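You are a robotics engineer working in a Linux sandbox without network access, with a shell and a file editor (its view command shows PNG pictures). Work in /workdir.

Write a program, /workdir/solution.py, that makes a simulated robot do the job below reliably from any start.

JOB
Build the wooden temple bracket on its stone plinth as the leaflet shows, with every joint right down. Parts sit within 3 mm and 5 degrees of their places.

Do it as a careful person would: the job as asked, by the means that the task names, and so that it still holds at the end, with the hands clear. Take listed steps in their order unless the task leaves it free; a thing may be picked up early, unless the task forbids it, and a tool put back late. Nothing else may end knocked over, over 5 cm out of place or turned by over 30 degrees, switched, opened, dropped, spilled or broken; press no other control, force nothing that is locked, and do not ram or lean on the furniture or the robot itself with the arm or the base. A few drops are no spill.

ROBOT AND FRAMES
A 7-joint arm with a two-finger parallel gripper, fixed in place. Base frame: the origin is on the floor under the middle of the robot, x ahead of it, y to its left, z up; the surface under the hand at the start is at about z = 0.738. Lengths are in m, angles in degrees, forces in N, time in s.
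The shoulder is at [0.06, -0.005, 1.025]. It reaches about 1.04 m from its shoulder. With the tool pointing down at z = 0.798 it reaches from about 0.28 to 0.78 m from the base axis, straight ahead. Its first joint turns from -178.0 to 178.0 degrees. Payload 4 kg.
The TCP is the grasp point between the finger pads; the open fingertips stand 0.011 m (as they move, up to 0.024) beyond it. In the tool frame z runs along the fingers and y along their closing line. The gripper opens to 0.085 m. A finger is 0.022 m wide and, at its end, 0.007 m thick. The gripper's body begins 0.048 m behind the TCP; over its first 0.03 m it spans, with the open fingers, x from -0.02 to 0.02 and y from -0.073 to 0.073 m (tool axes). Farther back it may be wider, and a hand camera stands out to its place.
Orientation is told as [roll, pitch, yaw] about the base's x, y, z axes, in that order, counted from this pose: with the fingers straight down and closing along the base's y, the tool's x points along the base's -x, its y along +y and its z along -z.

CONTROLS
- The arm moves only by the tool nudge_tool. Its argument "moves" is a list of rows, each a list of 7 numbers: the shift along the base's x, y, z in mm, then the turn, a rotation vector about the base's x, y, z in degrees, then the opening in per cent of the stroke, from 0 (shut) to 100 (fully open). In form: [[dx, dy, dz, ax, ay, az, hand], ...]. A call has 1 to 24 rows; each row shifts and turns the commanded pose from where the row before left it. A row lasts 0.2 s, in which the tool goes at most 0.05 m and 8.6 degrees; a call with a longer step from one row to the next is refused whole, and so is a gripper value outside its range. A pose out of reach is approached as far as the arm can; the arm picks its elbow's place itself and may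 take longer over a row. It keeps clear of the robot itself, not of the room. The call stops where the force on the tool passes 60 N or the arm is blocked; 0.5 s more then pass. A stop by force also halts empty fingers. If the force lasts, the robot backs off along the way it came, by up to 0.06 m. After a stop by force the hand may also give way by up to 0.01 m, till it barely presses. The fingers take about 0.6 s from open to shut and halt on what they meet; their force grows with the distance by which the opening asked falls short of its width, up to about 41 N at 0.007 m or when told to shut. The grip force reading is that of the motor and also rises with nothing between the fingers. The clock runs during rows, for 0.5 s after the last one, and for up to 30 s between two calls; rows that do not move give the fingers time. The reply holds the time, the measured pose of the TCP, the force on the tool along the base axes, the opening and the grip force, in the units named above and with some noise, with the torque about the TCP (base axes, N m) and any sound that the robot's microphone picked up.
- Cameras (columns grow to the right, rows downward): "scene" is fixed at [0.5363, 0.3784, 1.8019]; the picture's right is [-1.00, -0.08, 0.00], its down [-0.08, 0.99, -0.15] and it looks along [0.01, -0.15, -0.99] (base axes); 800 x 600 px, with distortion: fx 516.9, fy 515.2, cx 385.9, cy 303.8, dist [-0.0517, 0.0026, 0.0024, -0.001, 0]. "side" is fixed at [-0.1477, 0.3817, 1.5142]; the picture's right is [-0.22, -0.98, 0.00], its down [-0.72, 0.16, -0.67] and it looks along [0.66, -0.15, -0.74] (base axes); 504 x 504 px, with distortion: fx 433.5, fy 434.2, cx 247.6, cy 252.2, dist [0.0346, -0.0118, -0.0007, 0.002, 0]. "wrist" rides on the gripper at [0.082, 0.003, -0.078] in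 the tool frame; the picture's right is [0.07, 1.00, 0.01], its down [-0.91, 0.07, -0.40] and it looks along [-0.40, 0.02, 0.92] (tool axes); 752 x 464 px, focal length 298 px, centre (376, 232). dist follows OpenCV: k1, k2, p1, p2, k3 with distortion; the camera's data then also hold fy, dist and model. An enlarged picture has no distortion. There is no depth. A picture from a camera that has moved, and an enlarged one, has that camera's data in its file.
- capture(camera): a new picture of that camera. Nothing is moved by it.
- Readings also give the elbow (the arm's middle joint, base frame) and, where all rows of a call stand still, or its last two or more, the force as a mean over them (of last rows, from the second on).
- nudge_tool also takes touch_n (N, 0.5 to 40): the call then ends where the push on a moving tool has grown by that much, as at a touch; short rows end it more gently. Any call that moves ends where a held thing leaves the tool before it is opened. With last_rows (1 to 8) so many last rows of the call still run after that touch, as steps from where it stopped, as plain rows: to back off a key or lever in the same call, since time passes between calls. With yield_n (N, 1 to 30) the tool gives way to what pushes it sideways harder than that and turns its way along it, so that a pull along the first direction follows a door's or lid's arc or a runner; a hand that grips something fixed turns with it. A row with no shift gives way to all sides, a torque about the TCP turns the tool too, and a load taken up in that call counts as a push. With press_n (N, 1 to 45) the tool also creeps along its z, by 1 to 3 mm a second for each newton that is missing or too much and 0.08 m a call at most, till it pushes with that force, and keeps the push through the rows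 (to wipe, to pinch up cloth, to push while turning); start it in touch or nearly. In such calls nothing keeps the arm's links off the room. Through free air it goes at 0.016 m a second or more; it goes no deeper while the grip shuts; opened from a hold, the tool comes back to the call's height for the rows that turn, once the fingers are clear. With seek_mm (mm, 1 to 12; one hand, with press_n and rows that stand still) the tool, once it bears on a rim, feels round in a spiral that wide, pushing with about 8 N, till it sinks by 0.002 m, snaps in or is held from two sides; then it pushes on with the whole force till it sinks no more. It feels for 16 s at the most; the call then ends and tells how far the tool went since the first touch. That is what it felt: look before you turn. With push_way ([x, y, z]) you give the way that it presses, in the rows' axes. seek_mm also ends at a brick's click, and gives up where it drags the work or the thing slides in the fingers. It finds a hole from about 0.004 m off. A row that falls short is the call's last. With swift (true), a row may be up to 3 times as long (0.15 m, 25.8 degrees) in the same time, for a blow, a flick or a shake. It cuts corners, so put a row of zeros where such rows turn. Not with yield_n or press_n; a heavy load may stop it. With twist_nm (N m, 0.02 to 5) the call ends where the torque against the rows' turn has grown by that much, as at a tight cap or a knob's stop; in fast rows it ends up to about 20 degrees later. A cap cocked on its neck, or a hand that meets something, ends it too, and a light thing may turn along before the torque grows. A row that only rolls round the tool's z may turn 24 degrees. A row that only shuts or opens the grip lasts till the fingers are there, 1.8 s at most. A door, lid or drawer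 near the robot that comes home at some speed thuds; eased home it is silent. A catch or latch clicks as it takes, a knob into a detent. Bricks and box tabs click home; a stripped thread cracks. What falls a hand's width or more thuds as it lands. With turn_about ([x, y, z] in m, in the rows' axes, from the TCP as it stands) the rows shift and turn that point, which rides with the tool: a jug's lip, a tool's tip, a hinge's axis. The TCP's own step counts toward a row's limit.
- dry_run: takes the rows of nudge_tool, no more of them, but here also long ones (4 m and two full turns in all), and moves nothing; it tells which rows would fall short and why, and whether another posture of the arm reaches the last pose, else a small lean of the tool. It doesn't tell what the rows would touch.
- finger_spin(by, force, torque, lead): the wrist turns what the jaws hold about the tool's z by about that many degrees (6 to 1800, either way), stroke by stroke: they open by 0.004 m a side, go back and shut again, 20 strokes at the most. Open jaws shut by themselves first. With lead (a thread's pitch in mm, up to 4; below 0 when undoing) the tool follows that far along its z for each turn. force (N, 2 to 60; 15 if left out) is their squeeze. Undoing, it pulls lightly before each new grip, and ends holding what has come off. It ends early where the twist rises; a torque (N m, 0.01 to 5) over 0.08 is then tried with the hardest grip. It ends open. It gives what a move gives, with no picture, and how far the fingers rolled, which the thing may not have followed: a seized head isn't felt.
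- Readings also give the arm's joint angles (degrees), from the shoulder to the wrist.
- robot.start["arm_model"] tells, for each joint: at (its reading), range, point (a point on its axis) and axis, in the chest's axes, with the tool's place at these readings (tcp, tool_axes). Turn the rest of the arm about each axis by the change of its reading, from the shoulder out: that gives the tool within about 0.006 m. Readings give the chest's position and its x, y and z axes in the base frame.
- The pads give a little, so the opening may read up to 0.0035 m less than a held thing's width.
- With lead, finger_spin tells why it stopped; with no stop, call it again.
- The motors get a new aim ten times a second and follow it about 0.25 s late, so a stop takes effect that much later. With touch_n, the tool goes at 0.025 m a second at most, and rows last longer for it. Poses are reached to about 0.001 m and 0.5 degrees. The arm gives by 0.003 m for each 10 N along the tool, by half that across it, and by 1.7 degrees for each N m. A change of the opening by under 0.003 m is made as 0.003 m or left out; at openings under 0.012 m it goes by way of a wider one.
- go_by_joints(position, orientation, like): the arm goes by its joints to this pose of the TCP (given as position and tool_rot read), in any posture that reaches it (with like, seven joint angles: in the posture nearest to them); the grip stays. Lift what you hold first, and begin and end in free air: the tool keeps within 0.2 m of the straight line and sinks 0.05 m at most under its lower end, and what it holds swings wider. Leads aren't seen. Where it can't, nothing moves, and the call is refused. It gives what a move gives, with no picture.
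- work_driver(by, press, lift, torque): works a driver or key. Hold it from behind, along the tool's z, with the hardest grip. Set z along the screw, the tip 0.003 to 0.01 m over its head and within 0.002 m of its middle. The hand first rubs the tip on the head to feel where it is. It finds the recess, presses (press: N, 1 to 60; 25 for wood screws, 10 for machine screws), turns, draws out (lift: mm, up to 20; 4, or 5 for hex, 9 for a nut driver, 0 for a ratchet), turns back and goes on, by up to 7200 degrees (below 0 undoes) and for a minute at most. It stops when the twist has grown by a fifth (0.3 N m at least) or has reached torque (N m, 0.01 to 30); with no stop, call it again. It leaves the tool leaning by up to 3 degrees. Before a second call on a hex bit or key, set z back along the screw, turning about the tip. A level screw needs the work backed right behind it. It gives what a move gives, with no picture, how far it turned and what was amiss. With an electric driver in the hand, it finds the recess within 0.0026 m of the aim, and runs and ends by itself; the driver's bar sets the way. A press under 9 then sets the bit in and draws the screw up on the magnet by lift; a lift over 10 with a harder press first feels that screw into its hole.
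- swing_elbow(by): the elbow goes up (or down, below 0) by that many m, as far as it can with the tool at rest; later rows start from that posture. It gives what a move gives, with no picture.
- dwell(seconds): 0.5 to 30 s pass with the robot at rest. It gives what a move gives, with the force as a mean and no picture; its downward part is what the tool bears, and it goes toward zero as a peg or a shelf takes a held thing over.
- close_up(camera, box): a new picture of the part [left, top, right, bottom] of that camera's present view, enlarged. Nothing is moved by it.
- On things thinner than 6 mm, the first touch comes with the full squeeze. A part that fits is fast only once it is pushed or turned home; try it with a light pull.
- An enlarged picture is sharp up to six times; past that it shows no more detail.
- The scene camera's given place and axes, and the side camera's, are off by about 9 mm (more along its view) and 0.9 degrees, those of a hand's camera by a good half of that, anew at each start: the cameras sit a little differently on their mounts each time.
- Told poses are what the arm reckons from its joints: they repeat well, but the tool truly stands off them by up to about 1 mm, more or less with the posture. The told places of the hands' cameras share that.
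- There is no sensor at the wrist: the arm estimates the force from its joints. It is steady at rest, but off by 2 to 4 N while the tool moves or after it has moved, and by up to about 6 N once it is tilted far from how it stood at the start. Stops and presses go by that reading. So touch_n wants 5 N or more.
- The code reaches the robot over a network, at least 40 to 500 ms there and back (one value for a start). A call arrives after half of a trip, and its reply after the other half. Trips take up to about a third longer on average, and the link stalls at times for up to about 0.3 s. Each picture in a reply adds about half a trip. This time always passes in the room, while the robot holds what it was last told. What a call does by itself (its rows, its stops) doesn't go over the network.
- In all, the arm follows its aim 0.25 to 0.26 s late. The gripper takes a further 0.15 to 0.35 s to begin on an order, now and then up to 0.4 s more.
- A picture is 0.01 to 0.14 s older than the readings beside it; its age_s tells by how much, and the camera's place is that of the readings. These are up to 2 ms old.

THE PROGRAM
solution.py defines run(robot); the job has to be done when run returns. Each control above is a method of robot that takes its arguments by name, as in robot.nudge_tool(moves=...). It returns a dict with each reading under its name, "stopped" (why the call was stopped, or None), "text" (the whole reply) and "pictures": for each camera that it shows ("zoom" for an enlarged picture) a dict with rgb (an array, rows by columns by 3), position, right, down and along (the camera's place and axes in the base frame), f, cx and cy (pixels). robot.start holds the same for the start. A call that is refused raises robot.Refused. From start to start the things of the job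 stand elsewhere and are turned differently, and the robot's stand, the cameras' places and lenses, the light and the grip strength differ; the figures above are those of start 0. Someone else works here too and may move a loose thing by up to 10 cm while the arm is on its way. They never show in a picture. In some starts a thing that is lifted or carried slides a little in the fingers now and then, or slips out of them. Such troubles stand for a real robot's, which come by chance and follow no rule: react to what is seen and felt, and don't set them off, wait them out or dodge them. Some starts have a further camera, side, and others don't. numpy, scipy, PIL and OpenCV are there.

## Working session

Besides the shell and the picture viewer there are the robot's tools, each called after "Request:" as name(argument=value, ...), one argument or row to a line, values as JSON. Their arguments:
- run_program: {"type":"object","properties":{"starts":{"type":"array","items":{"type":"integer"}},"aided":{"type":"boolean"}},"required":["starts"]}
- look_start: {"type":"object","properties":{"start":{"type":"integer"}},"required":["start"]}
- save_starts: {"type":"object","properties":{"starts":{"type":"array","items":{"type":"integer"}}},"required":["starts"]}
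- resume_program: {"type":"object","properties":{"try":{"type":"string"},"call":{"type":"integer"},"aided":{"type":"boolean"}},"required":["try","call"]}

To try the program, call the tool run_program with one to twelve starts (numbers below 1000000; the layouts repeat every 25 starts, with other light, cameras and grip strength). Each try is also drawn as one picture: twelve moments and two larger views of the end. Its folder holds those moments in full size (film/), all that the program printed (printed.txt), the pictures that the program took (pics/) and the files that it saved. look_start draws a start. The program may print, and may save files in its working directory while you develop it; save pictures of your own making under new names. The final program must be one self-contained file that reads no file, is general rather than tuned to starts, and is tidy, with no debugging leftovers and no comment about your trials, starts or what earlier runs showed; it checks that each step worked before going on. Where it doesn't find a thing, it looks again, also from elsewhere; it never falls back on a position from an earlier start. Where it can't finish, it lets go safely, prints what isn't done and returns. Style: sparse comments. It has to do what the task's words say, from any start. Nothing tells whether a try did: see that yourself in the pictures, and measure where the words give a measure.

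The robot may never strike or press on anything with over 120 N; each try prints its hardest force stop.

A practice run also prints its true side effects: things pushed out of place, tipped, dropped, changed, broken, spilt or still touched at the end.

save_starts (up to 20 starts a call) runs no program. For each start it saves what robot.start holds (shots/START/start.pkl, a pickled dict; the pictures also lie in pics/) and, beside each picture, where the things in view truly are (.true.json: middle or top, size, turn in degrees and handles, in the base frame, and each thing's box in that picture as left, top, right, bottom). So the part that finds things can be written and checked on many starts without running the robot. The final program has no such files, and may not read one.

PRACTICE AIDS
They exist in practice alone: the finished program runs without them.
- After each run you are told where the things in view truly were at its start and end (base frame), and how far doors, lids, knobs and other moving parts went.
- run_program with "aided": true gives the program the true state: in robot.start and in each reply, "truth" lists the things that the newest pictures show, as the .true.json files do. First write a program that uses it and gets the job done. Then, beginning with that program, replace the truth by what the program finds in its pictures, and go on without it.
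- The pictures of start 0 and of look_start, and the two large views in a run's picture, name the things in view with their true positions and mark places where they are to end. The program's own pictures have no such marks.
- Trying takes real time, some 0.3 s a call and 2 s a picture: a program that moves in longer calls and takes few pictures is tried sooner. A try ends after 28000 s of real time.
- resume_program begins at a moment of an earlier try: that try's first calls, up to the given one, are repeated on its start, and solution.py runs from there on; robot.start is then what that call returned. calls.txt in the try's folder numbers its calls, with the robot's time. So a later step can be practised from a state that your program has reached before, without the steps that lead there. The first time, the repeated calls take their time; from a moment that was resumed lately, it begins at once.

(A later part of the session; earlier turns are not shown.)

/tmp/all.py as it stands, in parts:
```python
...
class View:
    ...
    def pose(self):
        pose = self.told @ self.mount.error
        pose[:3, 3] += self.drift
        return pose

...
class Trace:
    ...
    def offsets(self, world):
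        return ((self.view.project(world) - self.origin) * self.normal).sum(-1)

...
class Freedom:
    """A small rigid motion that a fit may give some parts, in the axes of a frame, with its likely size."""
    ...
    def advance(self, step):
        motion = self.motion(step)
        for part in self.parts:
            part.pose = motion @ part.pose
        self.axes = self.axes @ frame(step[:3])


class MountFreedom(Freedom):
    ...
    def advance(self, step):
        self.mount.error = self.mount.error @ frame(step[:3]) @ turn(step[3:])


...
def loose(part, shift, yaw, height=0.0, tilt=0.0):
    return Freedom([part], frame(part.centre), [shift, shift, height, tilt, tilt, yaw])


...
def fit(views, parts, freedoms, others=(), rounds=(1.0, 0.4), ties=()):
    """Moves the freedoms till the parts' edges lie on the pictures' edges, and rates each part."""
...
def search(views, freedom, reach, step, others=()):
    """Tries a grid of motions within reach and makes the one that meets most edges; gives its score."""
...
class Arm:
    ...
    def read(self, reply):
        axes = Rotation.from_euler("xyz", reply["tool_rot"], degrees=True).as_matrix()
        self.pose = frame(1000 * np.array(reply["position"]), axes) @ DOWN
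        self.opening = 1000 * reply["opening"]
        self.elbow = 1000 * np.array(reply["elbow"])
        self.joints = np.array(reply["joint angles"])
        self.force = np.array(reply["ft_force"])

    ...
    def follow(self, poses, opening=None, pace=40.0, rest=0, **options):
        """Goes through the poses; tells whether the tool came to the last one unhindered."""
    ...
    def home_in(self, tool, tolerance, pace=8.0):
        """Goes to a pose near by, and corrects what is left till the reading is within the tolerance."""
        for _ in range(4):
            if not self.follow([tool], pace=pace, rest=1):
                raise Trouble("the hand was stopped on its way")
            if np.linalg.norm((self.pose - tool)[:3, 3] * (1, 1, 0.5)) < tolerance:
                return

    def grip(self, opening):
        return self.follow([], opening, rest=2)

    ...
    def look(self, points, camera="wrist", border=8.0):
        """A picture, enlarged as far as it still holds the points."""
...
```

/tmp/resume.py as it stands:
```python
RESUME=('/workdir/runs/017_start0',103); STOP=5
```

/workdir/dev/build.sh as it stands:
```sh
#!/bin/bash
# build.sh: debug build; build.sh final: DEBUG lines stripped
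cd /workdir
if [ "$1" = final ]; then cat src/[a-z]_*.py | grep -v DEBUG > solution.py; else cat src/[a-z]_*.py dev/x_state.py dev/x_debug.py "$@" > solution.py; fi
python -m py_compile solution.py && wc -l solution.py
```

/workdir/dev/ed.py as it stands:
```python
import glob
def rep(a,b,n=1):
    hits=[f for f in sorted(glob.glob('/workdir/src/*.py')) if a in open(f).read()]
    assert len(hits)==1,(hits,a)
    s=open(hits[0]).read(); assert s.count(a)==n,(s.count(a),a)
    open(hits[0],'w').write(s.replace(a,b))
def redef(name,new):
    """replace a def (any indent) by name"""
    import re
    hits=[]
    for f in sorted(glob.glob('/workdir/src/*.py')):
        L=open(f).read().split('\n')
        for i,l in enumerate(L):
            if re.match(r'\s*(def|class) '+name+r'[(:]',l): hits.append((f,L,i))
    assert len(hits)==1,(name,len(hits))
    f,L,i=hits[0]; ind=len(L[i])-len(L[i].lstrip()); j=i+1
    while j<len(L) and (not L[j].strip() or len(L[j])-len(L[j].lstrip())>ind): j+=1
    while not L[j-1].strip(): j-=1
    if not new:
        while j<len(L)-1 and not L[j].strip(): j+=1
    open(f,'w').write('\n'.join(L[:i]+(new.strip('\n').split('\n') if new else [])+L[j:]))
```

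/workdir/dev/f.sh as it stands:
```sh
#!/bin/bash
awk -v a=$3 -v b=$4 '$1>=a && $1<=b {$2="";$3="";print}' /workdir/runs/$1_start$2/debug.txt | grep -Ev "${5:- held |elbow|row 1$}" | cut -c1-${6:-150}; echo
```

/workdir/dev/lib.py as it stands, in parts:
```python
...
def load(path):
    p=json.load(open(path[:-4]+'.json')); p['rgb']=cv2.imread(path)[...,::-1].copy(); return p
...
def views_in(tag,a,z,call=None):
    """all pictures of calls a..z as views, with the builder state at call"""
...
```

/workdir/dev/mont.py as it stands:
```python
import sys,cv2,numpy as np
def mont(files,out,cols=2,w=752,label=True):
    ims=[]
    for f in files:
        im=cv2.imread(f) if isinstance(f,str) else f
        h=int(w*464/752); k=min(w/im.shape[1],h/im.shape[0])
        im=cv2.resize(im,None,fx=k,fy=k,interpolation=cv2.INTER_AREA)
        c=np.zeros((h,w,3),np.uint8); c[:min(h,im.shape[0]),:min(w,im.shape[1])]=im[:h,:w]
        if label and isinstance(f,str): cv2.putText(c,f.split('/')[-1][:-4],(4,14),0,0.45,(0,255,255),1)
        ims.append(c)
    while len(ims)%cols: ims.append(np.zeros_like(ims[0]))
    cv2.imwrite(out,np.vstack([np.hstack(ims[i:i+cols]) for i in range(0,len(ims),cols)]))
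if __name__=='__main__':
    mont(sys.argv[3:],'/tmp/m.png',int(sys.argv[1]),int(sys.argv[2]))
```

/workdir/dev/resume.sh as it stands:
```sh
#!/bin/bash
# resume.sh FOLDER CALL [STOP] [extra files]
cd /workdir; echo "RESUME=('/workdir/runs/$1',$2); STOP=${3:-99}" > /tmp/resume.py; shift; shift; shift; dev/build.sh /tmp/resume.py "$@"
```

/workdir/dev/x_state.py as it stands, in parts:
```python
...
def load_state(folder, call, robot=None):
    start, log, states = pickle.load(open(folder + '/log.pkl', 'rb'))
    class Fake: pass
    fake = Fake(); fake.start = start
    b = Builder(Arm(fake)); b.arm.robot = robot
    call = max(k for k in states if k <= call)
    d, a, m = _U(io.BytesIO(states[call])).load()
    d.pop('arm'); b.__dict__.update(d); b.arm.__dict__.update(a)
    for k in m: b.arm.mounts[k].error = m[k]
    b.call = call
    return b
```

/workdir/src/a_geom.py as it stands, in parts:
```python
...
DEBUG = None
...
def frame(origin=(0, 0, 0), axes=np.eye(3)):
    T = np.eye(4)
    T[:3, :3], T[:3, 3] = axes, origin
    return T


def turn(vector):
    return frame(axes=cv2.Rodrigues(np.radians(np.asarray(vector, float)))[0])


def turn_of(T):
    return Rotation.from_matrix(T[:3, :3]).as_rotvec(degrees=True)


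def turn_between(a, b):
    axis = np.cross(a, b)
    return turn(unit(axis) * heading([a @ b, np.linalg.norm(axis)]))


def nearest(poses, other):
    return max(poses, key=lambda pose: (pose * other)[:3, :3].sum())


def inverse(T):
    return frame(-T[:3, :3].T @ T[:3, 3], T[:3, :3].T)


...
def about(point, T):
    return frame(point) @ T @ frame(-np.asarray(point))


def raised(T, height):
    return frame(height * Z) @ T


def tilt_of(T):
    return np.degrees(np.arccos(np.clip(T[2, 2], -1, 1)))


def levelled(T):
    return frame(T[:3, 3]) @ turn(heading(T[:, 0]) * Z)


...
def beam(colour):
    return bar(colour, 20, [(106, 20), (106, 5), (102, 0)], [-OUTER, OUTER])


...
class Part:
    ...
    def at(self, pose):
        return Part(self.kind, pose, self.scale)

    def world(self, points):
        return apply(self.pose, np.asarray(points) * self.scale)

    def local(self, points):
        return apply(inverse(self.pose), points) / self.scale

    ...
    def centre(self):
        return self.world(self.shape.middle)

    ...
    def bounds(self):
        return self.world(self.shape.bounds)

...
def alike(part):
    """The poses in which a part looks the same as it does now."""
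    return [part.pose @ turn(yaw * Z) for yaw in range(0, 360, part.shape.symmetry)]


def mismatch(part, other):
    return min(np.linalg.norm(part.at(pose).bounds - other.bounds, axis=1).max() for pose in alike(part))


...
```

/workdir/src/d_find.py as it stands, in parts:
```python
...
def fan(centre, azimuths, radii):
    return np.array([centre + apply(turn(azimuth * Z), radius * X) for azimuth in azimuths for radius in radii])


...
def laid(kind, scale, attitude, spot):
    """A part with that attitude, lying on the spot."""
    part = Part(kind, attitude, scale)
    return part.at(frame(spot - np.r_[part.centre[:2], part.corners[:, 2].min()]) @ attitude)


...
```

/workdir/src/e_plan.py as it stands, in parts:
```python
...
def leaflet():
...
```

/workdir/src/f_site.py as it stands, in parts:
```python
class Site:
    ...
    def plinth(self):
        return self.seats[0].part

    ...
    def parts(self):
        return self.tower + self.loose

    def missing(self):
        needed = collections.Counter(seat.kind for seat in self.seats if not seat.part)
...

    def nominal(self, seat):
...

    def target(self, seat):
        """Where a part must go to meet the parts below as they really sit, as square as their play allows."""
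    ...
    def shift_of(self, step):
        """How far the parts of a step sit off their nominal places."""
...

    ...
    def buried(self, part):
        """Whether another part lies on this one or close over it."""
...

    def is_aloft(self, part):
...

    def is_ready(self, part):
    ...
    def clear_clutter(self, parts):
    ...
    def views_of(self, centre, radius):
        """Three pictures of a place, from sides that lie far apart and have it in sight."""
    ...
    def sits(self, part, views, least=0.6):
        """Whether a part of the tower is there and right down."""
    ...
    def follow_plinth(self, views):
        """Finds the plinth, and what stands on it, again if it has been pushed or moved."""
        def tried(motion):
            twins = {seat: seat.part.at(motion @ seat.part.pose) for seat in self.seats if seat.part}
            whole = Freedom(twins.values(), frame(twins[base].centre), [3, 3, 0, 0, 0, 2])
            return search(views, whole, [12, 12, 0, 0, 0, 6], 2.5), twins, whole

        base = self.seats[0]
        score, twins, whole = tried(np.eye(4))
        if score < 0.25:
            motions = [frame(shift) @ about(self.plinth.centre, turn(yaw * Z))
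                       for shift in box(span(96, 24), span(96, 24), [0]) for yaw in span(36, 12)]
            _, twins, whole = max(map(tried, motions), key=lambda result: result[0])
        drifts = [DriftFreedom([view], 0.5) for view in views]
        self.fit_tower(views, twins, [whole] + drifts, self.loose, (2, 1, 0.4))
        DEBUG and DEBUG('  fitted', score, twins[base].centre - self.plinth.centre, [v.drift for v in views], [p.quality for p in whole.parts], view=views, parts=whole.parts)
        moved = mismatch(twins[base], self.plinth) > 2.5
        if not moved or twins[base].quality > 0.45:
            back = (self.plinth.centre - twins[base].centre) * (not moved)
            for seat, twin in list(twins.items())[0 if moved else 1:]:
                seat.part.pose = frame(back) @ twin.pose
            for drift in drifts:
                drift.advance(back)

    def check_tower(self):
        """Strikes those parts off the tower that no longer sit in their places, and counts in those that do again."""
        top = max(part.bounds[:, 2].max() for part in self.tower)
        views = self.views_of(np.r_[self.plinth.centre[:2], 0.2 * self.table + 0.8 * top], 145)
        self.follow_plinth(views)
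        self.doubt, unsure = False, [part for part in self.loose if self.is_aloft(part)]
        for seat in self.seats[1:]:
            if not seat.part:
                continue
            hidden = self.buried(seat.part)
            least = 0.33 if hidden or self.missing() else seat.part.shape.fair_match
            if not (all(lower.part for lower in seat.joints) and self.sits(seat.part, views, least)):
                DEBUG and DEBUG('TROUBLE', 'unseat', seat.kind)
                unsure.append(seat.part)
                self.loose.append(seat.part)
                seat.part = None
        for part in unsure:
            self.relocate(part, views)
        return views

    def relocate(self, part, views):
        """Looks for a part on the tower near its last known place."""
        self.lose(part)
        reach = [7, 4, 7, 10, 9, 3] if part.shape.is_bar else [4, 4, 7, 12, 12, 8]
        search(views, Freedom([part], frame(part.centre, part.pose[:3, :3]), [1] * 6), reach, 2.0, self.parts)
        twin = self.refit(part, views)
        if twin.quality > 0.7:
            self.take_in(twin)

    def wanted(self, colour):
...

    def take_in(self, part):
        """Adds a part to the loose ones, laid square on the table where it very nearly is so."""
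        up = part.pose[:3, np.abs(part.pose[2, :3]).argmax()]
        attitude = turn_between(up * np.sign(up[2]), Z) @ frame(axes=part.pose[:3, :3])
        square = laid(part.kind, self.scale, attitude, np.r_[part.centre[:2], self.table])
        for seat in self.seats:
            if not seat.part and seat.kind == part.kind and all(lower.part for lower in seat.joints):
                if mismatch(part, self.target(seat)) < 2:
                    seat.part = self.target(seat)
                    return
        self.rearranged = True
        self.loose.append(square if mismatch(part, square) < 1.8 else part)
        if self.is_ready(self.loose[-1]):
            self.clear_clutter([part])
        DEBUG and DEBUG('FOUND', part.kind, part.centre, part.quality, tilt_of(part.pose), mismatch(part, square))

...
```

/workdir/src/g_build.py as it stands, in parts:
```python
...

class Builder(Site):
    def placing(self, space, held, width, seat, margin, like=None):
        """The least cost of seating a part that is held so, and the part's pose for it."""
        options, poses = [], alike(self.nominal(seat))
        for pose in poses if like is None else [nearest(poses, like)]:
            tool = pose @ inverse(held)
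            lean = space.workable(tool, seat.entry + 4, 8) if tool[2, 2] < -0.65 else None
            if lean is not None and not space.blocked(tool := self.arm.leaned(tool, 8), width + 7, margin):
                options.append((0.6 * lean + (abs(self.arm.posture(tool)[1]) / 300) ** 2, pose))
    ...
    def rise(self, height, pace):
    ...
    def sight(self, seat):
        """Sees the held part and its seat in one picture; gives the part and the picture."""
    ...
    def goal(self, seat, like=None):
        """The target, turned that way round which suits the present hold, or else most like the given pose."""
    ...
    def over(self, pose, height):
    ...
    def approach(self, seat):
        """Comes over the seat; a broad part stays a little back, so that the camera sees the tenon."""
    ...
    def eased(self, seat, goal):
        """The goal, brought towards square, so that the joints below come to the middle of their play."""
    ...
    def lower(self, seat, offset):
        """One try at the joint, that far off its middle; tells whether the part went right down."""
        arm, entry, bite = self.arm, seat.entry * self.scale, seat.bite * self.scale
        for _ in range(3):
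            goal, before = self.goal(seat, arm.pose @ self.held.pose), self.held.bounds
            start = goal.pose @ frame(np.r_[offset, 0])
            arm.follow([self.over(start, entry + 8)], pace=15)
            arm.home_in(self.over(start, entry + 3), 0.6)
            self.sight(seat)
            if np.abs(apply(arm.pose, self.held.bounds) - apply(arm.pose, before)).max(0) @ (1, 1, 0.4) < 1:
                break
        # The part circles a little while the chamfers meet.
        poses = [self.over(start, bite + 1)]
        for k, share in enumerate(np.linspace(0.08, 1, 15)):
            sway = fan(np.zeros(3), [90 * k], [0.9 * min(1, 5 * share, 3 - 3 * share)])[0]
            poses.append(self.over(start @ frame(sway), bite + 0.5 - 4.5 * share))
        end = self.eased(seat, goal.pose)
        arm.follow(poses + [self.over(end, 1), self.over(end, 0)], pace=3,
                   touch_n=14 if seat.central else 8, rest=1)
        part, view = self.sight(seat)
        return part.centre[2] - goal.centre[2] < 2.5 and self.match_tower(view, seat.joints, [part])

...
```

```bash
cd /workdir/dev; cat > e.py <<'E'
from ed import *
rep('''                if mismatch(part, self.target(seat)) < 2:
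                    seat.part = self.target(seat)
                    return
''','''                offsets = part.bounds - part.at(nearest(alike(self.target(seat)), part.pose)).bounds
                if np.linalg.norm(offsets.mean(0) * (1, 1, 1.4)) < 2.8 and (np.abs(offsets) < (7, 7, 3.5)).all():
                    seat.part = part.at(raised(levelled(part.pose), -offsets[:, 2].mean()))
                    DEBUG and DEBUG('FOUND', 'in its seat', part.kind, offsets.mean(0))
                    return
''')
rep('''        # The part circles a little while the chamfers meet.
        poses = [self.over(start, bite + 1)]
        for k, share in enumerate(np.linspace(0.08, 1, 15)):
            sway = fan(np.zeros(3), [90 * k], [0.9 * min(1, 5 * share, 3 - 3 * share)])[0]
            poses.append(self.over(start @ frame(sway), bite + 0.5 - 4.5 * share))
        end = self.eased(seat, goal.pose)
''','''        outward = np.copysign(1, start[:3, 1] @ (goal.centre - self.plinth.centre))
        way = weaving(entry) if seat.kind == "green beam" else circling(bite)
        poses = [self.over(start @ frame((along, outward * across, 0)), height) for along, across, height in way]
        end = self.eased(seat, goal.pose)
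''')
rep('''class Builder(Site):''','''def circling(bite):
    """Shifts along, across and up by which a part circles a little while the chamfers meet."""
    yield 0, 0, bite + 1
    for k, share in enumerate(np.linspace(0.08, 1, 15)):
        yield fan((bite + 0.5 - 4.5 * share) * Z, [90 * k], [0.9 * min(1, 5 * share, 3 - 3 * share)])[0]


def weaving(entry):
    """The way down for a green beam. The blue beams tip sooner than slide, so each must find its lap by itself:
    the notches first rub over their outer stubs till they straddle them, and then slide inward."""
    alongs = [0, 0, 0, 0, 0.6, 1.2, 1.8, 1.8, 0, -0.6, -1.2, -1.8, -1.8, 0.3]
    way = [(along, 4 + 1.3 * (-1) ** k, entry + max(1 - 1.2 * k, -4)) for k, along in enumerate(alongs)]
    way += [(0, across, entry / 2 - depth)
            for across, depth in ((4, 0), (2.5, 1.7), (1.2, 3), (-1.3, 3.5), (1.2, 4), (-1, 4.7), (0.6, 5.5), (0, 6))]
    return [point for a, b in zip(way, way[1:]) for point in np.linspace(a, b, 2, endpoint=False)] + way[-1:]


class Builder(Site):''')
E
python e.py; cat > t6.py <<'E'
from lib import *
import lib,re
for s in (27,28,30,31,32,34,37,47,41):
    L=[int(l.split()[0]) for l in open(f'/workdir/runs/026_start{s}/debug.txt') if 'fitted' in l]
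    for c in L[-2:] if s!=41 else L[1:2]:
        st=pickle.load(open(f'/workdir/runs/026_start{s}/log.pkl','rb'))[2]; c0=max(k for k in st if k<c)
        b,V=views_in(f'26:{s}',c0+1,c,c0); views=list(V.values())[-3:]
        b.views_of=lambda *a: views
        rec=[]
        lib.DEBUG=lambda *a,**k: rec.append(a)
        t=time.time(); n=len(b.tower); b.check_tower()
        S=[a for a in rec if a[0]=='sits']
        print(s,c,n,len(b.tower),'%.0fs'%(time.time()-t),'minq %.2f'%min(a[2] for a in S),'minev',min(a[3] for a in S),'maxmean %.2f'%max(a[4][2] for a in S),'maxlift %.2f'%max(a[5] for a in S),[a[1:3] for a in rec if a[0] in('TROUBLE','FOUND')],[b.buried(p) for p in b.loose])
E
python t6.py
```

```text
27 591 19 19 1s minq 0.51 minev 65.0 maxmean 0.64 maxlift 0.92 [] [False]
27 617 20 20 1s minq 0.47 minev 61.0 maxmean 0.58 maxlift 0.85 [] []
28 395 19 19 1s minq 0.88 minev 70.5 maxmean 0.39 maxlift 0.67 [] [False]
28 421 20 20 1s minq 0.86 minev 70.5 maxmean 0.26 maxlift 0.68 [] []
30 385 19 19 1s minq 0.79 minev 47.0 maxmean 0.35 maxlift 0.57 [] [False]
30 603 20 20 1s minq 0.00 minev 0.0 maxmean 0.26 maxlift 0.58 [] []
31 431 19 19 1s minq 0.73 minev 70.5 maxmean 0.76 maxlift 0.87 [] [False]
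31 461 20 20 1s minq 0.74 minev 59.0 maxmean 0.65 maxlift 0.74 [] []
32 535 19 19 1s minq 0.68 minev 67.0 maxmean 0.33 maxlift 0.60 [] [False]
32 562 20 20 1s minq 0.39 minev 24.0 maxmean 0.39 maxlift 1.13 [] []
34 442 19 19 1s minq 0.80 minev 63.0 maxmean 0.31 maxlift 0.42 [] [False]
34 468 20 20 1s minq 0.80 minev 66.0 maxmean 0.16 maxlift 0.51 [] []
37 425 19 19 1s minq 0.78 minev 6.0 maxmean 1.04 maxlift 2.73 [] [False]
37 451 20 20 1s minq 0.82 minev 23.0 maxmean 0.23 maxlift 0.66 [] []
47 589 19 19 1s minq 0.84 minev 60.0 maxmean 0.34 maxlift 0.41 [] [False]
47 615 20 20 1s minq 0.84 minev 60.0 maxmean 0.09 maxlift 0.32 [] []
41 430 19 3 2s minq 0.69 minev 25.0 maxmean 2.14 maxlift 2.26 [('unseat', 'short blue arm'), ('unseat', 'short green arm'), ('unseat', 'small cross block'), ('unseat', 'grooved block'), ('unseat', 'grooved block'), ('unseat', 'grooved block'), ('unseat', 'grooved block'), ('unseat', 'long blue arm'), ('unseat', 'long green arm'), ('unseat', 'grooved block'), ('unseat', 'grooved block'), ('unseat', 'grooved block'), ('unseat', 'grooved block'), ('unseat', 'blue beam'), ('unseat', 'blue beam'), ('unseat', 'green beam'), ('short green arm', array([608.65, 301.31, 862.6 ])), ('small cross block', array([608.56, 301.34, 882.11])), ('grooved block', array([639.16, 267.41, 882.2 ])), ('grooved block', array([578.23, 334.7 , 882.28])), ('grooved block', array([642.29, 331.7 , 882.26])), ('grooved block', array([574.91, 270.78, 882.43])), ('long blue arm', array([608.15, 301.46, 900.28])), ('long green arm', array([608.34, 301.47, 900.41])), ('grooved block', array([666.81, 237.03, 920.6 ])), ('grooved block', array([550.2 , 365.77, 920.94])), ('grooved block', array([672.36, 358.8 , 920.95])), ('grooved block', array([543.91, 242.26, 921.6 ])), ('blue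 beam', array([671.91, 359.21, 933.22])), ('blue beam', array([544.63, 241.23, 934.33])), ('green beam', array([667.54, 236.89, 933.52]))] [False, True, True, True, True, True, True, True, True, True, False, True, True, True, True, False]
```

```bash
cd /workdir/dev; cat > e.py <<'E'
from ed import *
redef('check_tower','''
    def check_tower(self):
        """Strikes those parts off the tower that no longer sit in their places, and counts in those that do again."""
        def sound(seat):
            if self.buried(seat.part) and seat.kind != "blue beam":
                return twins[seat].quality > 0.3 or twins[seat].evidence < 20
            return self.sits(seat.part, views, 0.33 if self.missing() else seat.part.shape.fair_match)

        top = max(part.bounds[:, 2].max() for part in self.tower)
        views = self.views_of(np.r_[self.plinth.centre[:2], 0.2 * self.table + 0.8 * top], 145)
        twins = self.follow_plinth(views)
        self.doubt, unsure = False, [part for part in self.loose if self.is_aloft(part)]
        for seat in list(twins)[1:]:
            if not (all(lower.part for lower in seat.joints) and sound(seat)):
                DEBUG and DEBUG('TROUBLE', 'unseat', seat.kind)
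                unsure.append(seat.part)
                self.loose.append(seat.part)
                seat.part = None
        for part in unsure:
            self.relocate(part, views)
        return views
''')
rep('''            for drift in drifts:
                drift.advance(back)
''','''            for drift in drifts:
                drift.advance(back)
        return twins
''')
E
python e.py; sed -i 's/for s in (27,28,30,31,32,34,37,47,41)/for s in (27,32,37,41)/; s/for c in L\[-2:\] if s!=41 else L\[1:2\]/for c in L[-2:] if s in(27,37) else L[1:2] if s==41 else [L[0],L[-1]]/' t6.py; python t6.py; grep -n -E "plan green beam" ../runs/026_start{32,41,28,34}/debug.txt | cut -c1-150
```

```text
27 591 19 19 1s minq 0.86 minev 322.75 maxmean 0.14 maxlift 0.45 [] [False]
27 617 20 20 1s minq 0.91 minev 401.5 maxmean 0.15 maxlift 0.49 [] []
32 162 6 6 0s minq 0.81 minev 341.25 maxmean -0.06 maxlift -0.01 [] [False, False, False, False, False, False, False, False, False, False, False, False, False]
32 562 20 18 1s minq 0.35 minev 194.75 maxmean 0.13 maxlift 1.74 [('unseat', 'grooved block'), ('unseat', 'green beam'), ('green beam', array([546.52, 340.36, 908.24]))] [False]
37 425 19 19 1s minq 0.93 minev 308.0 maxmean 0.20 maxlift 0.27 [] [False]
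37 451 20 20 1s minq 0.94 minev 332.5 maxmean 0.23 maxlift 0.47 [] []
41 430 19 17 1s minq 0.37 minev 322.0 maxmean 0.25 maxlift 3.02 [('unseat', 'blue beam'), ('unseat', 'green beam'), ('blue beam', array([544.63, 241.23, 934.33])), ('green beam', array([667.56, 236.91, 933.52]))] [False, True, False]
../runs/026_start32/debug.txt:268:387  658  691 === plan green beam [428.82 360.93 741.7 ] (7 12.33 15.00 [-31.45   0.    25.79])
../runs/026_start32/debug.txt:327:509  928  900 === plan green beam [621.99  74.61 741.7 ] (7 12.33 15.00 [-31.45   0.    25.79])
../runs/026_start32/debug.txt:345:535  979  953 === plan green beam [418.17 447.65 741.7 ] (7 12.33 15.00 [-31.45  -0.    25.79])
../runs/026_start41/debug.txt:274:403  664  734 === plan green beam [355.02 431.08 746.97] (7 13.77 15.00 [-34.85   0.    25.61])
../runs/026_start28/debug.txt:261:362  586  632 === plan green beam [391.14 531.07 757.68] (7 14.04 15.00 [-35.48  -0.    25.57])
../runs/026_start28/debug.txt:281:395  644  684 === plan green beam [334.18 543.77 757.68] (7 14.04 15.00 [-35.48   0.    25.57])
../runs/026_start34/debug.txt:273:416  718  727 === plan green beam [230.84 511.21 747.17] (7 14.09 15.00 [-35.61  -0.    25.56])
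../runs/026_start34/debug.txt:291:442  765  772 === plan green beam [226.94 573.31 747.17] (7 14.09 15.00 [-35.61  -0.    25.56])
```

```bash
cd /workdir/dev; cat > e.py <<'E'
from ed import *
redef('check_tower','''
    def check_tower(self):
        """Strikes those parts off the tower, from the top down, that no longer sit in their places."""
        def sound(seat):
            if self.buried(seat.part) and seat.kind != "blue beam":
                return seat.central or twins[seat].quality > 0.3 or twins[seat].evidence < 20
            return self.sits(seat.part, views, 0.33 if self.missing() else seat.part.shape.fair_match)

        top = max(part.bounds[:, 2].max() for part in self.tower)
        views = self.views_of(np.r_[self.plinth.centre[:2], 0.2 * self.table + 0.8 * top], 145)
        twins, self.doubt = self.follow_plinth(views), False
        for part in list(filter(self.is_aloft, self.loose)):
            self.relocate(part, views)
        for seat in self.seats[:0:-1]:
            if seat.part and not sound(seat):
                self.unseat(seat, views)
        self.count_in()
        return views

    def unseat(self, seat, views):
        """Makes a seated part, and all that rest on it, count as loose."""
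        for upper in self.seats:
            if upper.part and seat in upper.joints:
                self.unseat(upper, views)
        DEBUG and DEBUG('TROUBLE', 'unseat', seat.kind)
        self.loose.append(seat.part)
        seat.part = None
        self.relocate(self.loose[-1], views)

    def count_in(self):
        """Makes the loose parts that sit right down in their places count as seated."""
        for seat, part in itertools.product(self.seats, list(self.loose)):
            if not seat.part and seat.kind == part.kind and all(lower.part for lower in seat.joints):
                offsets = part.bounds - part.at(nearest(alike(self.target(seat)), part.pose)).bounds
                if np.linalg.norm(offsets.mean(0) * (1, 1, 1.4)) < 2.8 and (np.abs(offsets) < (7, 7, 3)).all():
                    seat.part = part.at(raised(levelled(part.pose), -offsets[:, 2].mean()))
                    self.loose.remove(part)
                    DEBUG and DEBUG('FOUND', 'in its seat', part.kind, offsets.mean(0))
''')
rep('''        if twin.quality > 0.7:
            self.take_in(twin)
''','''        if twin.quality > 0.7:
            self.loose.append(twin)
''')
redef('take_in','''
    def take_in(self, part):
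        """Adds a part to the loose ones, laid square on the table where it very nearly is so."""
        up = part.pose[:3, np.abs(part.pose[2, :3]).argmax()]
        attitude = turn_between(up * np.sign(up[2]), Z) @ frame(axes=part.pose[:3, :3])
        square = laid(part.kind, self.scale, attitude, np.r_[part.centre[:2], self.table])
        self.rearranged = True
        self.loose.append(square if mismatch(part, square) < 1.8 else part)
        if self.is_ready(self.loose[-1]):
            self.clear_clutter([part])
        DEBUG and DEBUG('FOUND', part.kind, part.centre, part.quality, tilt_of(part.pose), mismatch(part, square))
        self.count_in()
''')
E
python e.py; python t6.py 2>&1 | tail -8 | cut -c1-200
cat > x_trials.py <<'E'

_insert = Builder.insert; _weaving = weaving; _load = load_state
LIMIT = 3000
def load_state(*a):
    b = _load(*a)
    for s, t in zip(b.seats, leaflet()): s.central = t.central
    return b
def s0(entry): return circling(entry / 2)
def s2(entry):
    way = [(4, 3.5, entry + 1), (4, 3.5, entry - 4), (4, 0, entry - 4), (4, -2.5, entry - 4), (4, -1, entry - 4), (4, 0.2, entry - 4), (4, 0, entry - 3), (4, 0, entry + 3), (0, 4, entry + 3)]
    return [p for a, b in zip(way, way[1:]) for p in np.linspace(a, b, 2, endpoint=False)] + way[-1:] + _weaving(entry)
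def high_look(self, seat, tag):
    arm = self.arm
    view = arm.look(np.vstack([self.nominal(s).bounds for s in self.seats[16:19]]))
    res = []; parts = []
    for k in (18, 16, 17):
        n = self.nominal(self.seats[k]); p = n.at(frame(self.shift_of(10)) @ n.pose); others = [s.part for s in self.seats[:16]] + parts
        search([view], Freedom([p], frame(p.centre, p.pose[:3, :3]), [1] * 6), [4, 3, 2, 0, 8, 3], 1.3, others)
        fit([view], [p], [loose(p, 2, 2, 1, 2)], others); parts.append(p)
    g = parts[0]; out = np.sign(g.pose[:3, 1] @ (g.centre - self.plinth.centre))
    for p in parts[1:]:
        lap = min((g.local(p.world((x, 0, 10))) * self.scale for x in (-82, 82)), key=lambda v: abs(v[1]))
        rear = (p.centre - arm.pose[:3, 3]) @ arm.pose[:3, 0] < 0
        res.append('%s al %.1f out %.1f pitch %.1f q %.2f' % ('R' if rear else 'F', lap[0] - np.sign(lap[0]) * 82 * self.scale, lap[1] * out, np.degrees(p.pose[2, 0]), p.quality))
    DEBUG('TRIAL', *tag, 'g %.2f' % g.quality, ' | '.join(res), 'FAIL' if max(abs(p.pose[2, 0]) for p in parts) > 0.05 else 'ok', view=view, parts=parts)
def insert(self, seat):
    global weaving
    arm = self.arm; rng = np.random.default_rng(int(self.table * 100))
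    if seat is self.seats[18]:
        _goal, _eased = self.goal, self.eased
        for n in range(7):
            off = rng.uniform(-1, 1, 3) * (2.0, 0.4, 0.7) * (n > 0)
            for name, weaving in (('S0', s0), ('S1', _weaving), ('S2', s2)):
                off = -off
                E = frame((off[0], off[1], 0)) @ turn(off[2] * Z)
                def goal(seat, like=None):
                    g = _goal(seat, like); nom = self.nominal(seat)
                    block = [s for s in seat.joints if 'block' in s.kind][0]
                    return g.at(frame(block.part.centre - self.nominal(block).centre) @ nearest(alike(nom), g.pose) @ E)
                self.goal, self.eased = goal, lambda seat, goal: goal
                self.approach(seat)
                ok = self.lower(seat, np.zeros(2)); tool = arm.aim; f = arm.force
                arm.grip(arm.opening + 7); self.rise(32, 10); low = arm.aim
                arm.grip(70); self.rise(95, 30); arm.follow([], rest=2)
                high_look(self, seat, (name, off, int(bool(ok))))
                arm.follow([low], self.width + 12, rest=2); arm.home_in(raised(tool, 20), 0.6); arm.follow([tool], pace=4); arm.grip(0)
                self.rise(35, 4)
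    raise KeyboardInterrupt
Builder.insert = insert
E
sed -i 's/    b.call = call/    b.call = call\n    for s, t in zip(b.seats, leaflet()): s.central = t.central/' x_state.py; python t6.py 2>&1 | tail -8 | cut -c1-200
cat > /tmp/multi.py <<'E'
E
./resume.sh 026_start41 403 99 dev/x_trials.py
```

```text
                                   ~~~~~~~~~~~~~^^
  File "/tmp/all.py", line 1671, in check_tower
    if seat.part and not sound(seat):
                         ~~~~~^^^^^^
  File "/tmp/all.py", line 1662, in sound
    return seat.central or twins[seat].quality > 0.3 or twins[seat].evidence < 20
           ^^^^^^^^^^^^
AttributeError: 'Seat' object has no attribute 'central'
27 591 19 19 1s minq 0.86 minev 322.75 maxmean 0.14 maxlift 0.45 [] [False]
27 617 20 20 1s minq 0.91 minev 401.5 maxmean 0.15 maxlift 0.49 [] []
32 162 6 6 0s minq 0.81 minev 341.25 maxmean -0.06 maxlift -0.01 [] [False, False, False, False, False, False, False, False, False, False, False, False, False]
32 562 20 18 1s minq 0.36 minev 195.75 maxmean 0.13 maxlift 1.67 [('unseat', 'green beam'), ('unseat', 'grooved block')] [False]
37 425 19 19 1s minq 0.93 minev 308.0 maxmean 0.20 maxlift 0.27 [] [False]
37 451 20 20 1s minq 0.94 minev 332.5 maxmean 0.23 maxlift 0.47 [] []
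41 430 19 17 1s minq 0.37 minev 322.0 maxmean 0.25 maxlift 3.02 [('unseat', 'green beam'), ('unseat', 'blue beam')] [False, False, True]
2409 solution.py
```

Request:
resume_program(
  try="026_start41",
  call=403,
)

```text
start 41: the program ran to its end; ended at 911 s after 150 calls; force stops 0; side effects: wj rail green0 is still touched; wj rail blue1 does not stay where it was left; picture: runs/027_start41/film.png
truly, at the start (base frame, m): stone plinth middle [0.609, 0.301, 0.762], turned -48.0 degrees; round column middle [0.868, -0.045, 0.769], turned 31.0 degrees; large cross block middle [0.672, 0.129, 0.752], turned -66.0 degrees; short blue arm middle [0.246, 0.302, 0.752], turned -64.0 degrees; short green arm middle [0.345, 0.182, 0.752], turned 151.0 degrees; grooved block middle [0.513, 0.12, 0.747], turned 169.0 degrees; grooved block middle [0.598, 0.083, 0.747], turned 38.0 degrees; grooved block middle [0.767, -0.053, 0.747], turned 91.0 degrees; grooved block middle [0.668, 0.031, 0.747], turned 128.0 degrees; small cross block middle [0.535, 0.168, 0.747], turned 82.0 degrees; long blue arm middle [0.283, 0.435, 0.752], turned -146.0 degrees; long green arm middle [0.441, 0.362, 0.752], turned 43.0 degrees; grooved block middle [0.683, -0.095, 0.747], turned 62.0 degrees; grooved block middle [0.439, 0.113, 0.747], turned -98.0 degrees; grooved block middle [0.732, 0.205, 0.747], turned -80.0 degrees; grooved block middle [0.757, 0.131, 0.747], turned 23.0 degrees
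truly, at the end (base frame, m): stone plinth middle [0.609, 0.301, 0.762], turned -48.0 degrees; round column middle [0.609, 0.301, 0.805], turned 132.0 degrees; large cross block middle [0.609, 0.302, 0.843], turned -137.0 degrees; short blue arm middle [0.608, 0.302, 0.862], turned 133.0 degrees; short green arm middle [0.608, 0.301, 0.862], turned -137.0 degrees; grooved block middle [0.577, 0.334, 0.882], turned -47.0 degrees; grooved block middle [0.641, 0.332, 0.882], turned -137.0 degrees; grooved block middle [0.671, 0.36, 0.92], turned 130.0 degrees; grooved block middle [0.549, 0.365, 0.92], turned -138.0 degrees; small cross block middle [0.608, 0.301, 0.882], turned 43.0 degrees; long blue arm middle [0.608, 0.302, 0.9], turned -47.0 degrees; long green arm middle [0.608, 0.301, 0.9], turned 43.0 degrees; grooved block middle [0.544, 0.242, 0.92], turned -50.0 degrees; grooved block middle [0.666, 0.239, 0.92], turned 43.0 degrees; grooved block middle [0.639, 0.268, 0.882], turned 133.0 degrees; grooved block middle [0.575, 0.27, 0.882], turned 43.0 degrees
553  the tower is not as it was
^^^^^^^^^^^^^^^^^^^^^^^^^^^^^^^^^^^^^^^^^^^^^^^^^^^^^^^^^^^^^^^^^^^^^^^^^^^^^^^^^^^^^^^^^^^^^^^^^^^^^^^^^^^^^^^^^^^^^^^^^^^^^^^^^^^^^^^^^
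AttributeError: Can't get local object 'insert.<locals>.goal'
```

```bash
cd /workdir; grep -E "TRIAL|TROUBLE" runs/027_start41/debug.txt | cut -c1-4,20-170; python dev/mont.py 2 752 $(ls runs/027_start41/v*TRIAL.jpg | tail -2)
```

```text
425  S0 [ 0. -0.  0.] 1 g 0.97 F al 0.1 out 0.1 pitch 0.1 q 0.98 | R al -1.4 out -0.1 pitch 0.8 q 0.99 ok
447  S1 [-0.  0. -0.] 1 g 0.96 F al -0.1 out -0.1 pitch 0.0 q 0.98 | R al -2.3 out -0.2 pitch 1.1 q 0.99 ok
467  S2 [ 0. -0.  0.] 1 g 0.97 F al -0.1 out -0.1 pitch 0.2 q 0.99 | R al -0.6 out -0.1 pitch 0.4 q 1.00 ok
487  S0 [ 0.82  0.31 -0.58] 1 g 0.97 F al -0.2 out -0.2 pitch 0.8 q 0.93 | R al -2.0 out -0.2 pitch 1.0 q 0.99 ok
507  S1 [-0.82 -0.31  0.58] 1 g 1.00 F al -2.3 out -0.5 pitch 6.9 q 0.96 | R al -0.6 out -0.2 pitch 2.5 q 1.00 FAIL
527  S2 [ 0.82  0.31 -0.58] 1 g 1.00 F al -1.9 out -1.0 pitch 7.5 q 0.95 | R al -1.7 out -0.0 pitch 1.7 q 1.00 FAIL
545  S0 [-0.02 -0.04 -0.31] 1 g 0.82 F al -6.7 out -1.0 pitch 8.2 q 0.96 | R al -6.7 out -1.0 pitch 8.6 q 0.97 FAIL
553 LE the tower is not as it was
```

View /tmp/m.png

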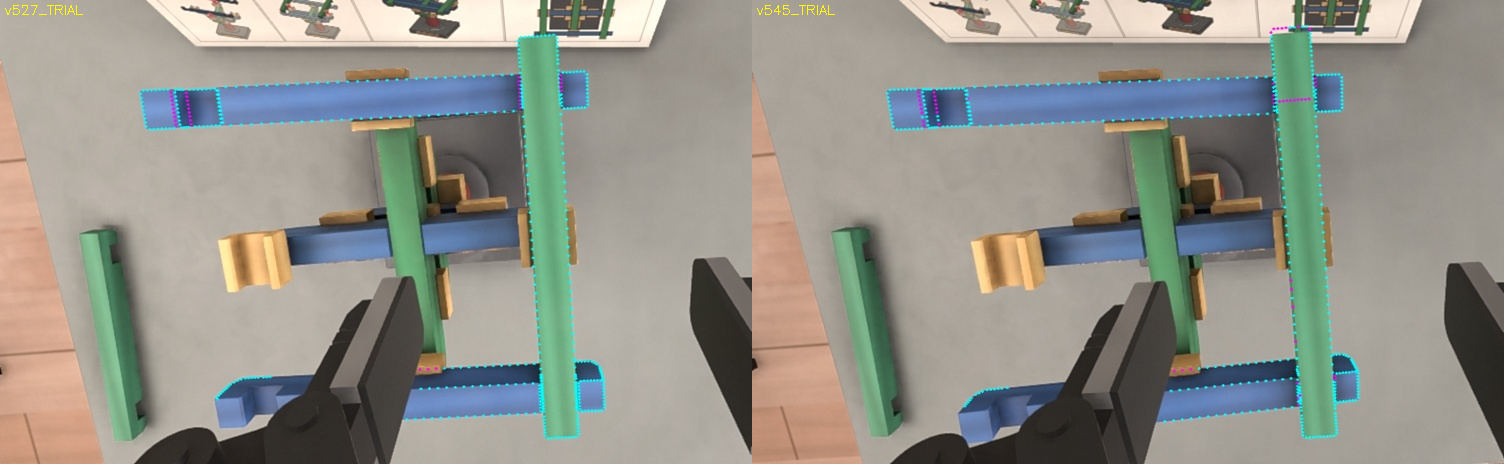

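```bash
cd /workdir; python -c "import mujoco" 2>&1 | tail -1; dev/f.sh 027 41 487 527 "elbow|row 1$| held " 130; ls runs/027_start41/pics | tr '\n' ' ' | sed 's/[0-9]*_[a-z]*.json//g'; cat runs/027_start41/calls.txt | sed -n 88,100p | cut -c1-80
```

```text
487   TRIAL S0 [ 0.82 0.31 -0.58] 1 g 0.97 F al -0.2 out -0.2 pitch 0.8 q 0.93 | R al -2.0 out -0.2 pitch 1.0 q 0.99 ok
494   sight ([-0.14 -0.78 37.04] [-0.26 -0.72 0.49]) F [ 3.4 -1.6 -1.5]
494   tower [-0.18 0.5 0. ] 0.89 (0.00 0.93 0.97)
497   sight ([-0.6 -0.19 24.02] [ 0.14 -0.03 1.07]) F [ 3.5 -0.4 0.3]
501   sight ([-1.15 -0.97 1.69] [-0.53 0.53 0.99]) F [3.8 1.7 4.1]
501   tower [0.56 1.12 0. ] 0.88 (0.68 0.66 0.00)
507   TRIAL S1 [-0.82 -0.31 0.58] 1 g 1.00 F al -2.3 out -0.5 pitch 6.9 q 0.96 | R al -0.6 out -0.2 pitch 2.5 q 1.00 FAIL
514   sight ([ 2.51 0.42 36.75] [-0.1 0.18 0.14]) F [ 2.2 0.1 -1.8]
514   tower [-0.13 0.11 0. ] 0.86 (0.00 0.94 0.00)
517   sight ([-0.27 0.92 24.46] [-0.03 0.11 -0.55]) F [2.4 0.5 0. ]
521   sight ([0.3 0.96 1.73] [-0.26 -0.2 -0.96]) F [2.6 0.5 1.4]
521   tower [0.35 0.56 0. ] 0.89 (0.82 0.69 0.00)
527   TRIAL S2 [ 0.82 0.31 -0.58] 1 g 1.00 F al -1.9 out -1.0 pitch 7.5 q 0.95 | R al -1.7 out -0.0 pitch 1.7 q 1.00 FAIL

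 449_zoom.png  453_zoom.png  460_zoom.png  463_zoom.png  466_zoom.png  472_zoom.png  481_zoom.png  484_zoom.png  488_zoom.png  495_zoom.png  502_zoom.png  505_zoom.png  509_zoom.png  516_zoom.png  523_zoom.png  528_zoom.png  530_zoom.png  536_zoom.png  543_zoom.png  547_zoom.png  551_zoom.png  557_zoom.png  564_zoom.png  567_zoom.png  572_zoom.png  578_zoom.png  585_zoom.png  588_zoom.png  590_zoom.png  596_zoom.png  605_zoom.png 88 136.4 s nudge_tool
89 136.5 s close_up
90 137.8 s nudge_tool
91 140.0 s nudge_tool
92 141.9 s nudge_tool
93 143.7 s nudge_tool
94 148.0 s nudge_tool
95 148.1 s close_up
96 149.4 s nudge_tool
97 150.4 s nudge_tool
98 151.4 s nudge_tool
99 152.4 s nudge_tool
100 153.4 s nudge_tool
```

```bash
cd /workdir; python dev/mont.py 2 752 runs/027_start41/v{494,501,514,521}_tower.jpg
```

```text
(no output)
```

View /tmp/m.png

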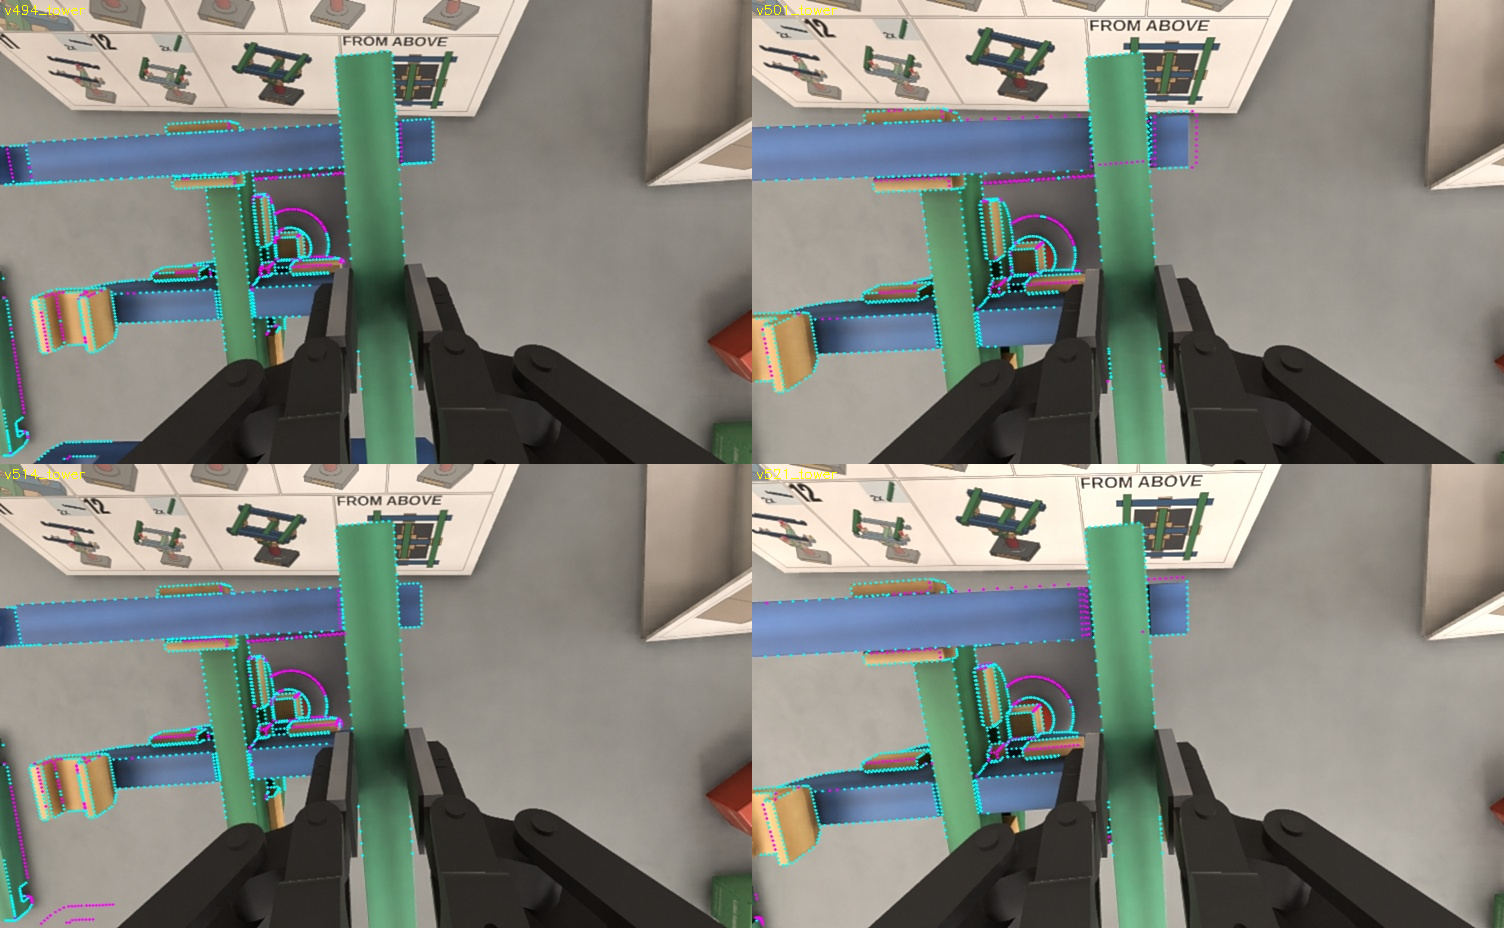

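```bash
cd /workdir; python -c "import mujoco; print(mujoco.__version__)"
```

```text
3.10.0
```

```bash
cd /workdir/dev; cat > x_trials.py <<'E'

LIMIT = 3000
def lap_look(self, seat, ref, tag):
    arm = self.arm
    g = self.held.at(arm.pose @ self.held.pose)
    view = arm.look(np.vstack([g.bounds, self.nominal(seat).bounds]))
    g = self.held.at(arm.pose @ self.held.pose)
    s = max(self.seats[16:18], key=lambda s: (s.part.centre - arm.pose[:3, 3]) @ arm.pose[:3, 0])
    others = [t.part for t in self.seats[:16]] + [g]; best = None
    out = np.sign(ref[:3, 1] @ (g.centre - self.plinth.centre)); o = ref[:3, 1] * out
    for pitch in range(0, 10, 2):
        p = s.part.at(about(s.part.pose[:3, 3] + 13 * o - 5 * Z, turn(pitch * np.cross(Z, o))) @ s.part.pose)
        search([view], Freedom([p], frame(p.centre, p.pose[:3, :3]), [1] * 6), [4, 2, 0, 0, 1, 4], 1.0, others)
        fit([view], [p], [Freedom([p], frame(p.centre, p.pose[:3, :3]), [2, 1, 0.3, 0.2, 1, 2])], others)
        if best is None or p.quality > best.quality: best = p
    p = best
    lap = min((g.local(p.world((x, 0, 20))) * self.scale for x in (-82, 82)), key=lambda v: abs(v[1]))
    T = inverse(ref) @ g.pose
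    DEBUG('TRIAL', tag, 'is', T[:3, 3] * (1, out, 1), turn_of(T)[2], 'blue al %.1f out %.1f up %.1f pitch %.1f q %.2f' % (lap[0] - np.sign(lap[0]) * 82 * self.scale, lap[1] * out, lap[2], np.degrees(p.pose[:3, 2] @ o), p.quality), arm.force)
def insert(self, seat):
    arm = self.arm
    self.approach(seat); goal = self.goal(seat); entry = 20 * self.scale
    base = self.over(goal.pose, entry + 8); arm.home_in(base, 0.6)
    for name, v in (('along', np.r_[goal.pose[:3, 0], 0, 0, 0]), ('across', np.r_[goal.pose[:3, 1], 0, 0, 0]), ('z', np.r_[Z, 0, 0, 0]), ('yaw', np.r_[0, 0, 0, 0.5 * Z])):
        p0 = arm.pose; res = []
        for step in [2, -0.5, -0.5, -0.5, -0.5, -1, -1, 0.5, 0.5, 0.5, 0.5]:
            arm.read(arm.robot.nudge_tool(moves=[(step * v).tolist() + [0]], touch_n=8))
            d = np.r_[(arm.pose - p0)[:3, 3], turn_of(arm.pose @ inverse(p0))]
            res.append('%.1f(%.1f,%.1f)' % (d @ v / (v @ v), np.linalg.norm((d - v * (d @ v) / (v @ v))[:3]), np.linalg.norm((d - v * (d @ v) / (v @ v))[3:])))
        DEBUG('TRIAL', name, *res)
    for off in ([0, 0, 0], [-0.8, 0, 0.5], [1.2, 0, -0.5]):
        self.approach(seat); goal = self.goal(seat, arm.pose @ self.held.pose)
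        start = goal.pose @ frame((off[0], off[1], 0)) @ turn(off[2] * Z)
        arm.follow([self.over(start, entry + 8)], pace=15); arm.home_in(self.over(start, entry + 3), 0.6); self.sight(seat)
        outward = np.copysign(1, start[:3, 1] @ (goal.centre - self.plinth.centre))
        way = weaving(entry); lap_look(self, seat, start, 'START')
        for k in range(0, len(way), 2):
            arm.follow([self.over(start @ frame((a, outward * b, 0)), h) for a, b, h in way[max(k - 1, 0):k + 1]], pace=3, touch_n=8)
            lap_look(self, seat, start, np.array(way[k]))
        arm.follow([self.over(start, 0)], pace=3, touch_n=8); lap_look(self, seat, start, 'DOWN')
        self.rise(35, 4)
    raise KeyboardInterrupt
Builder.insert = insert
E
./resume.sh 026_start41 403 99 dev/x_trials.py
```

```text
2403 solution.py
```

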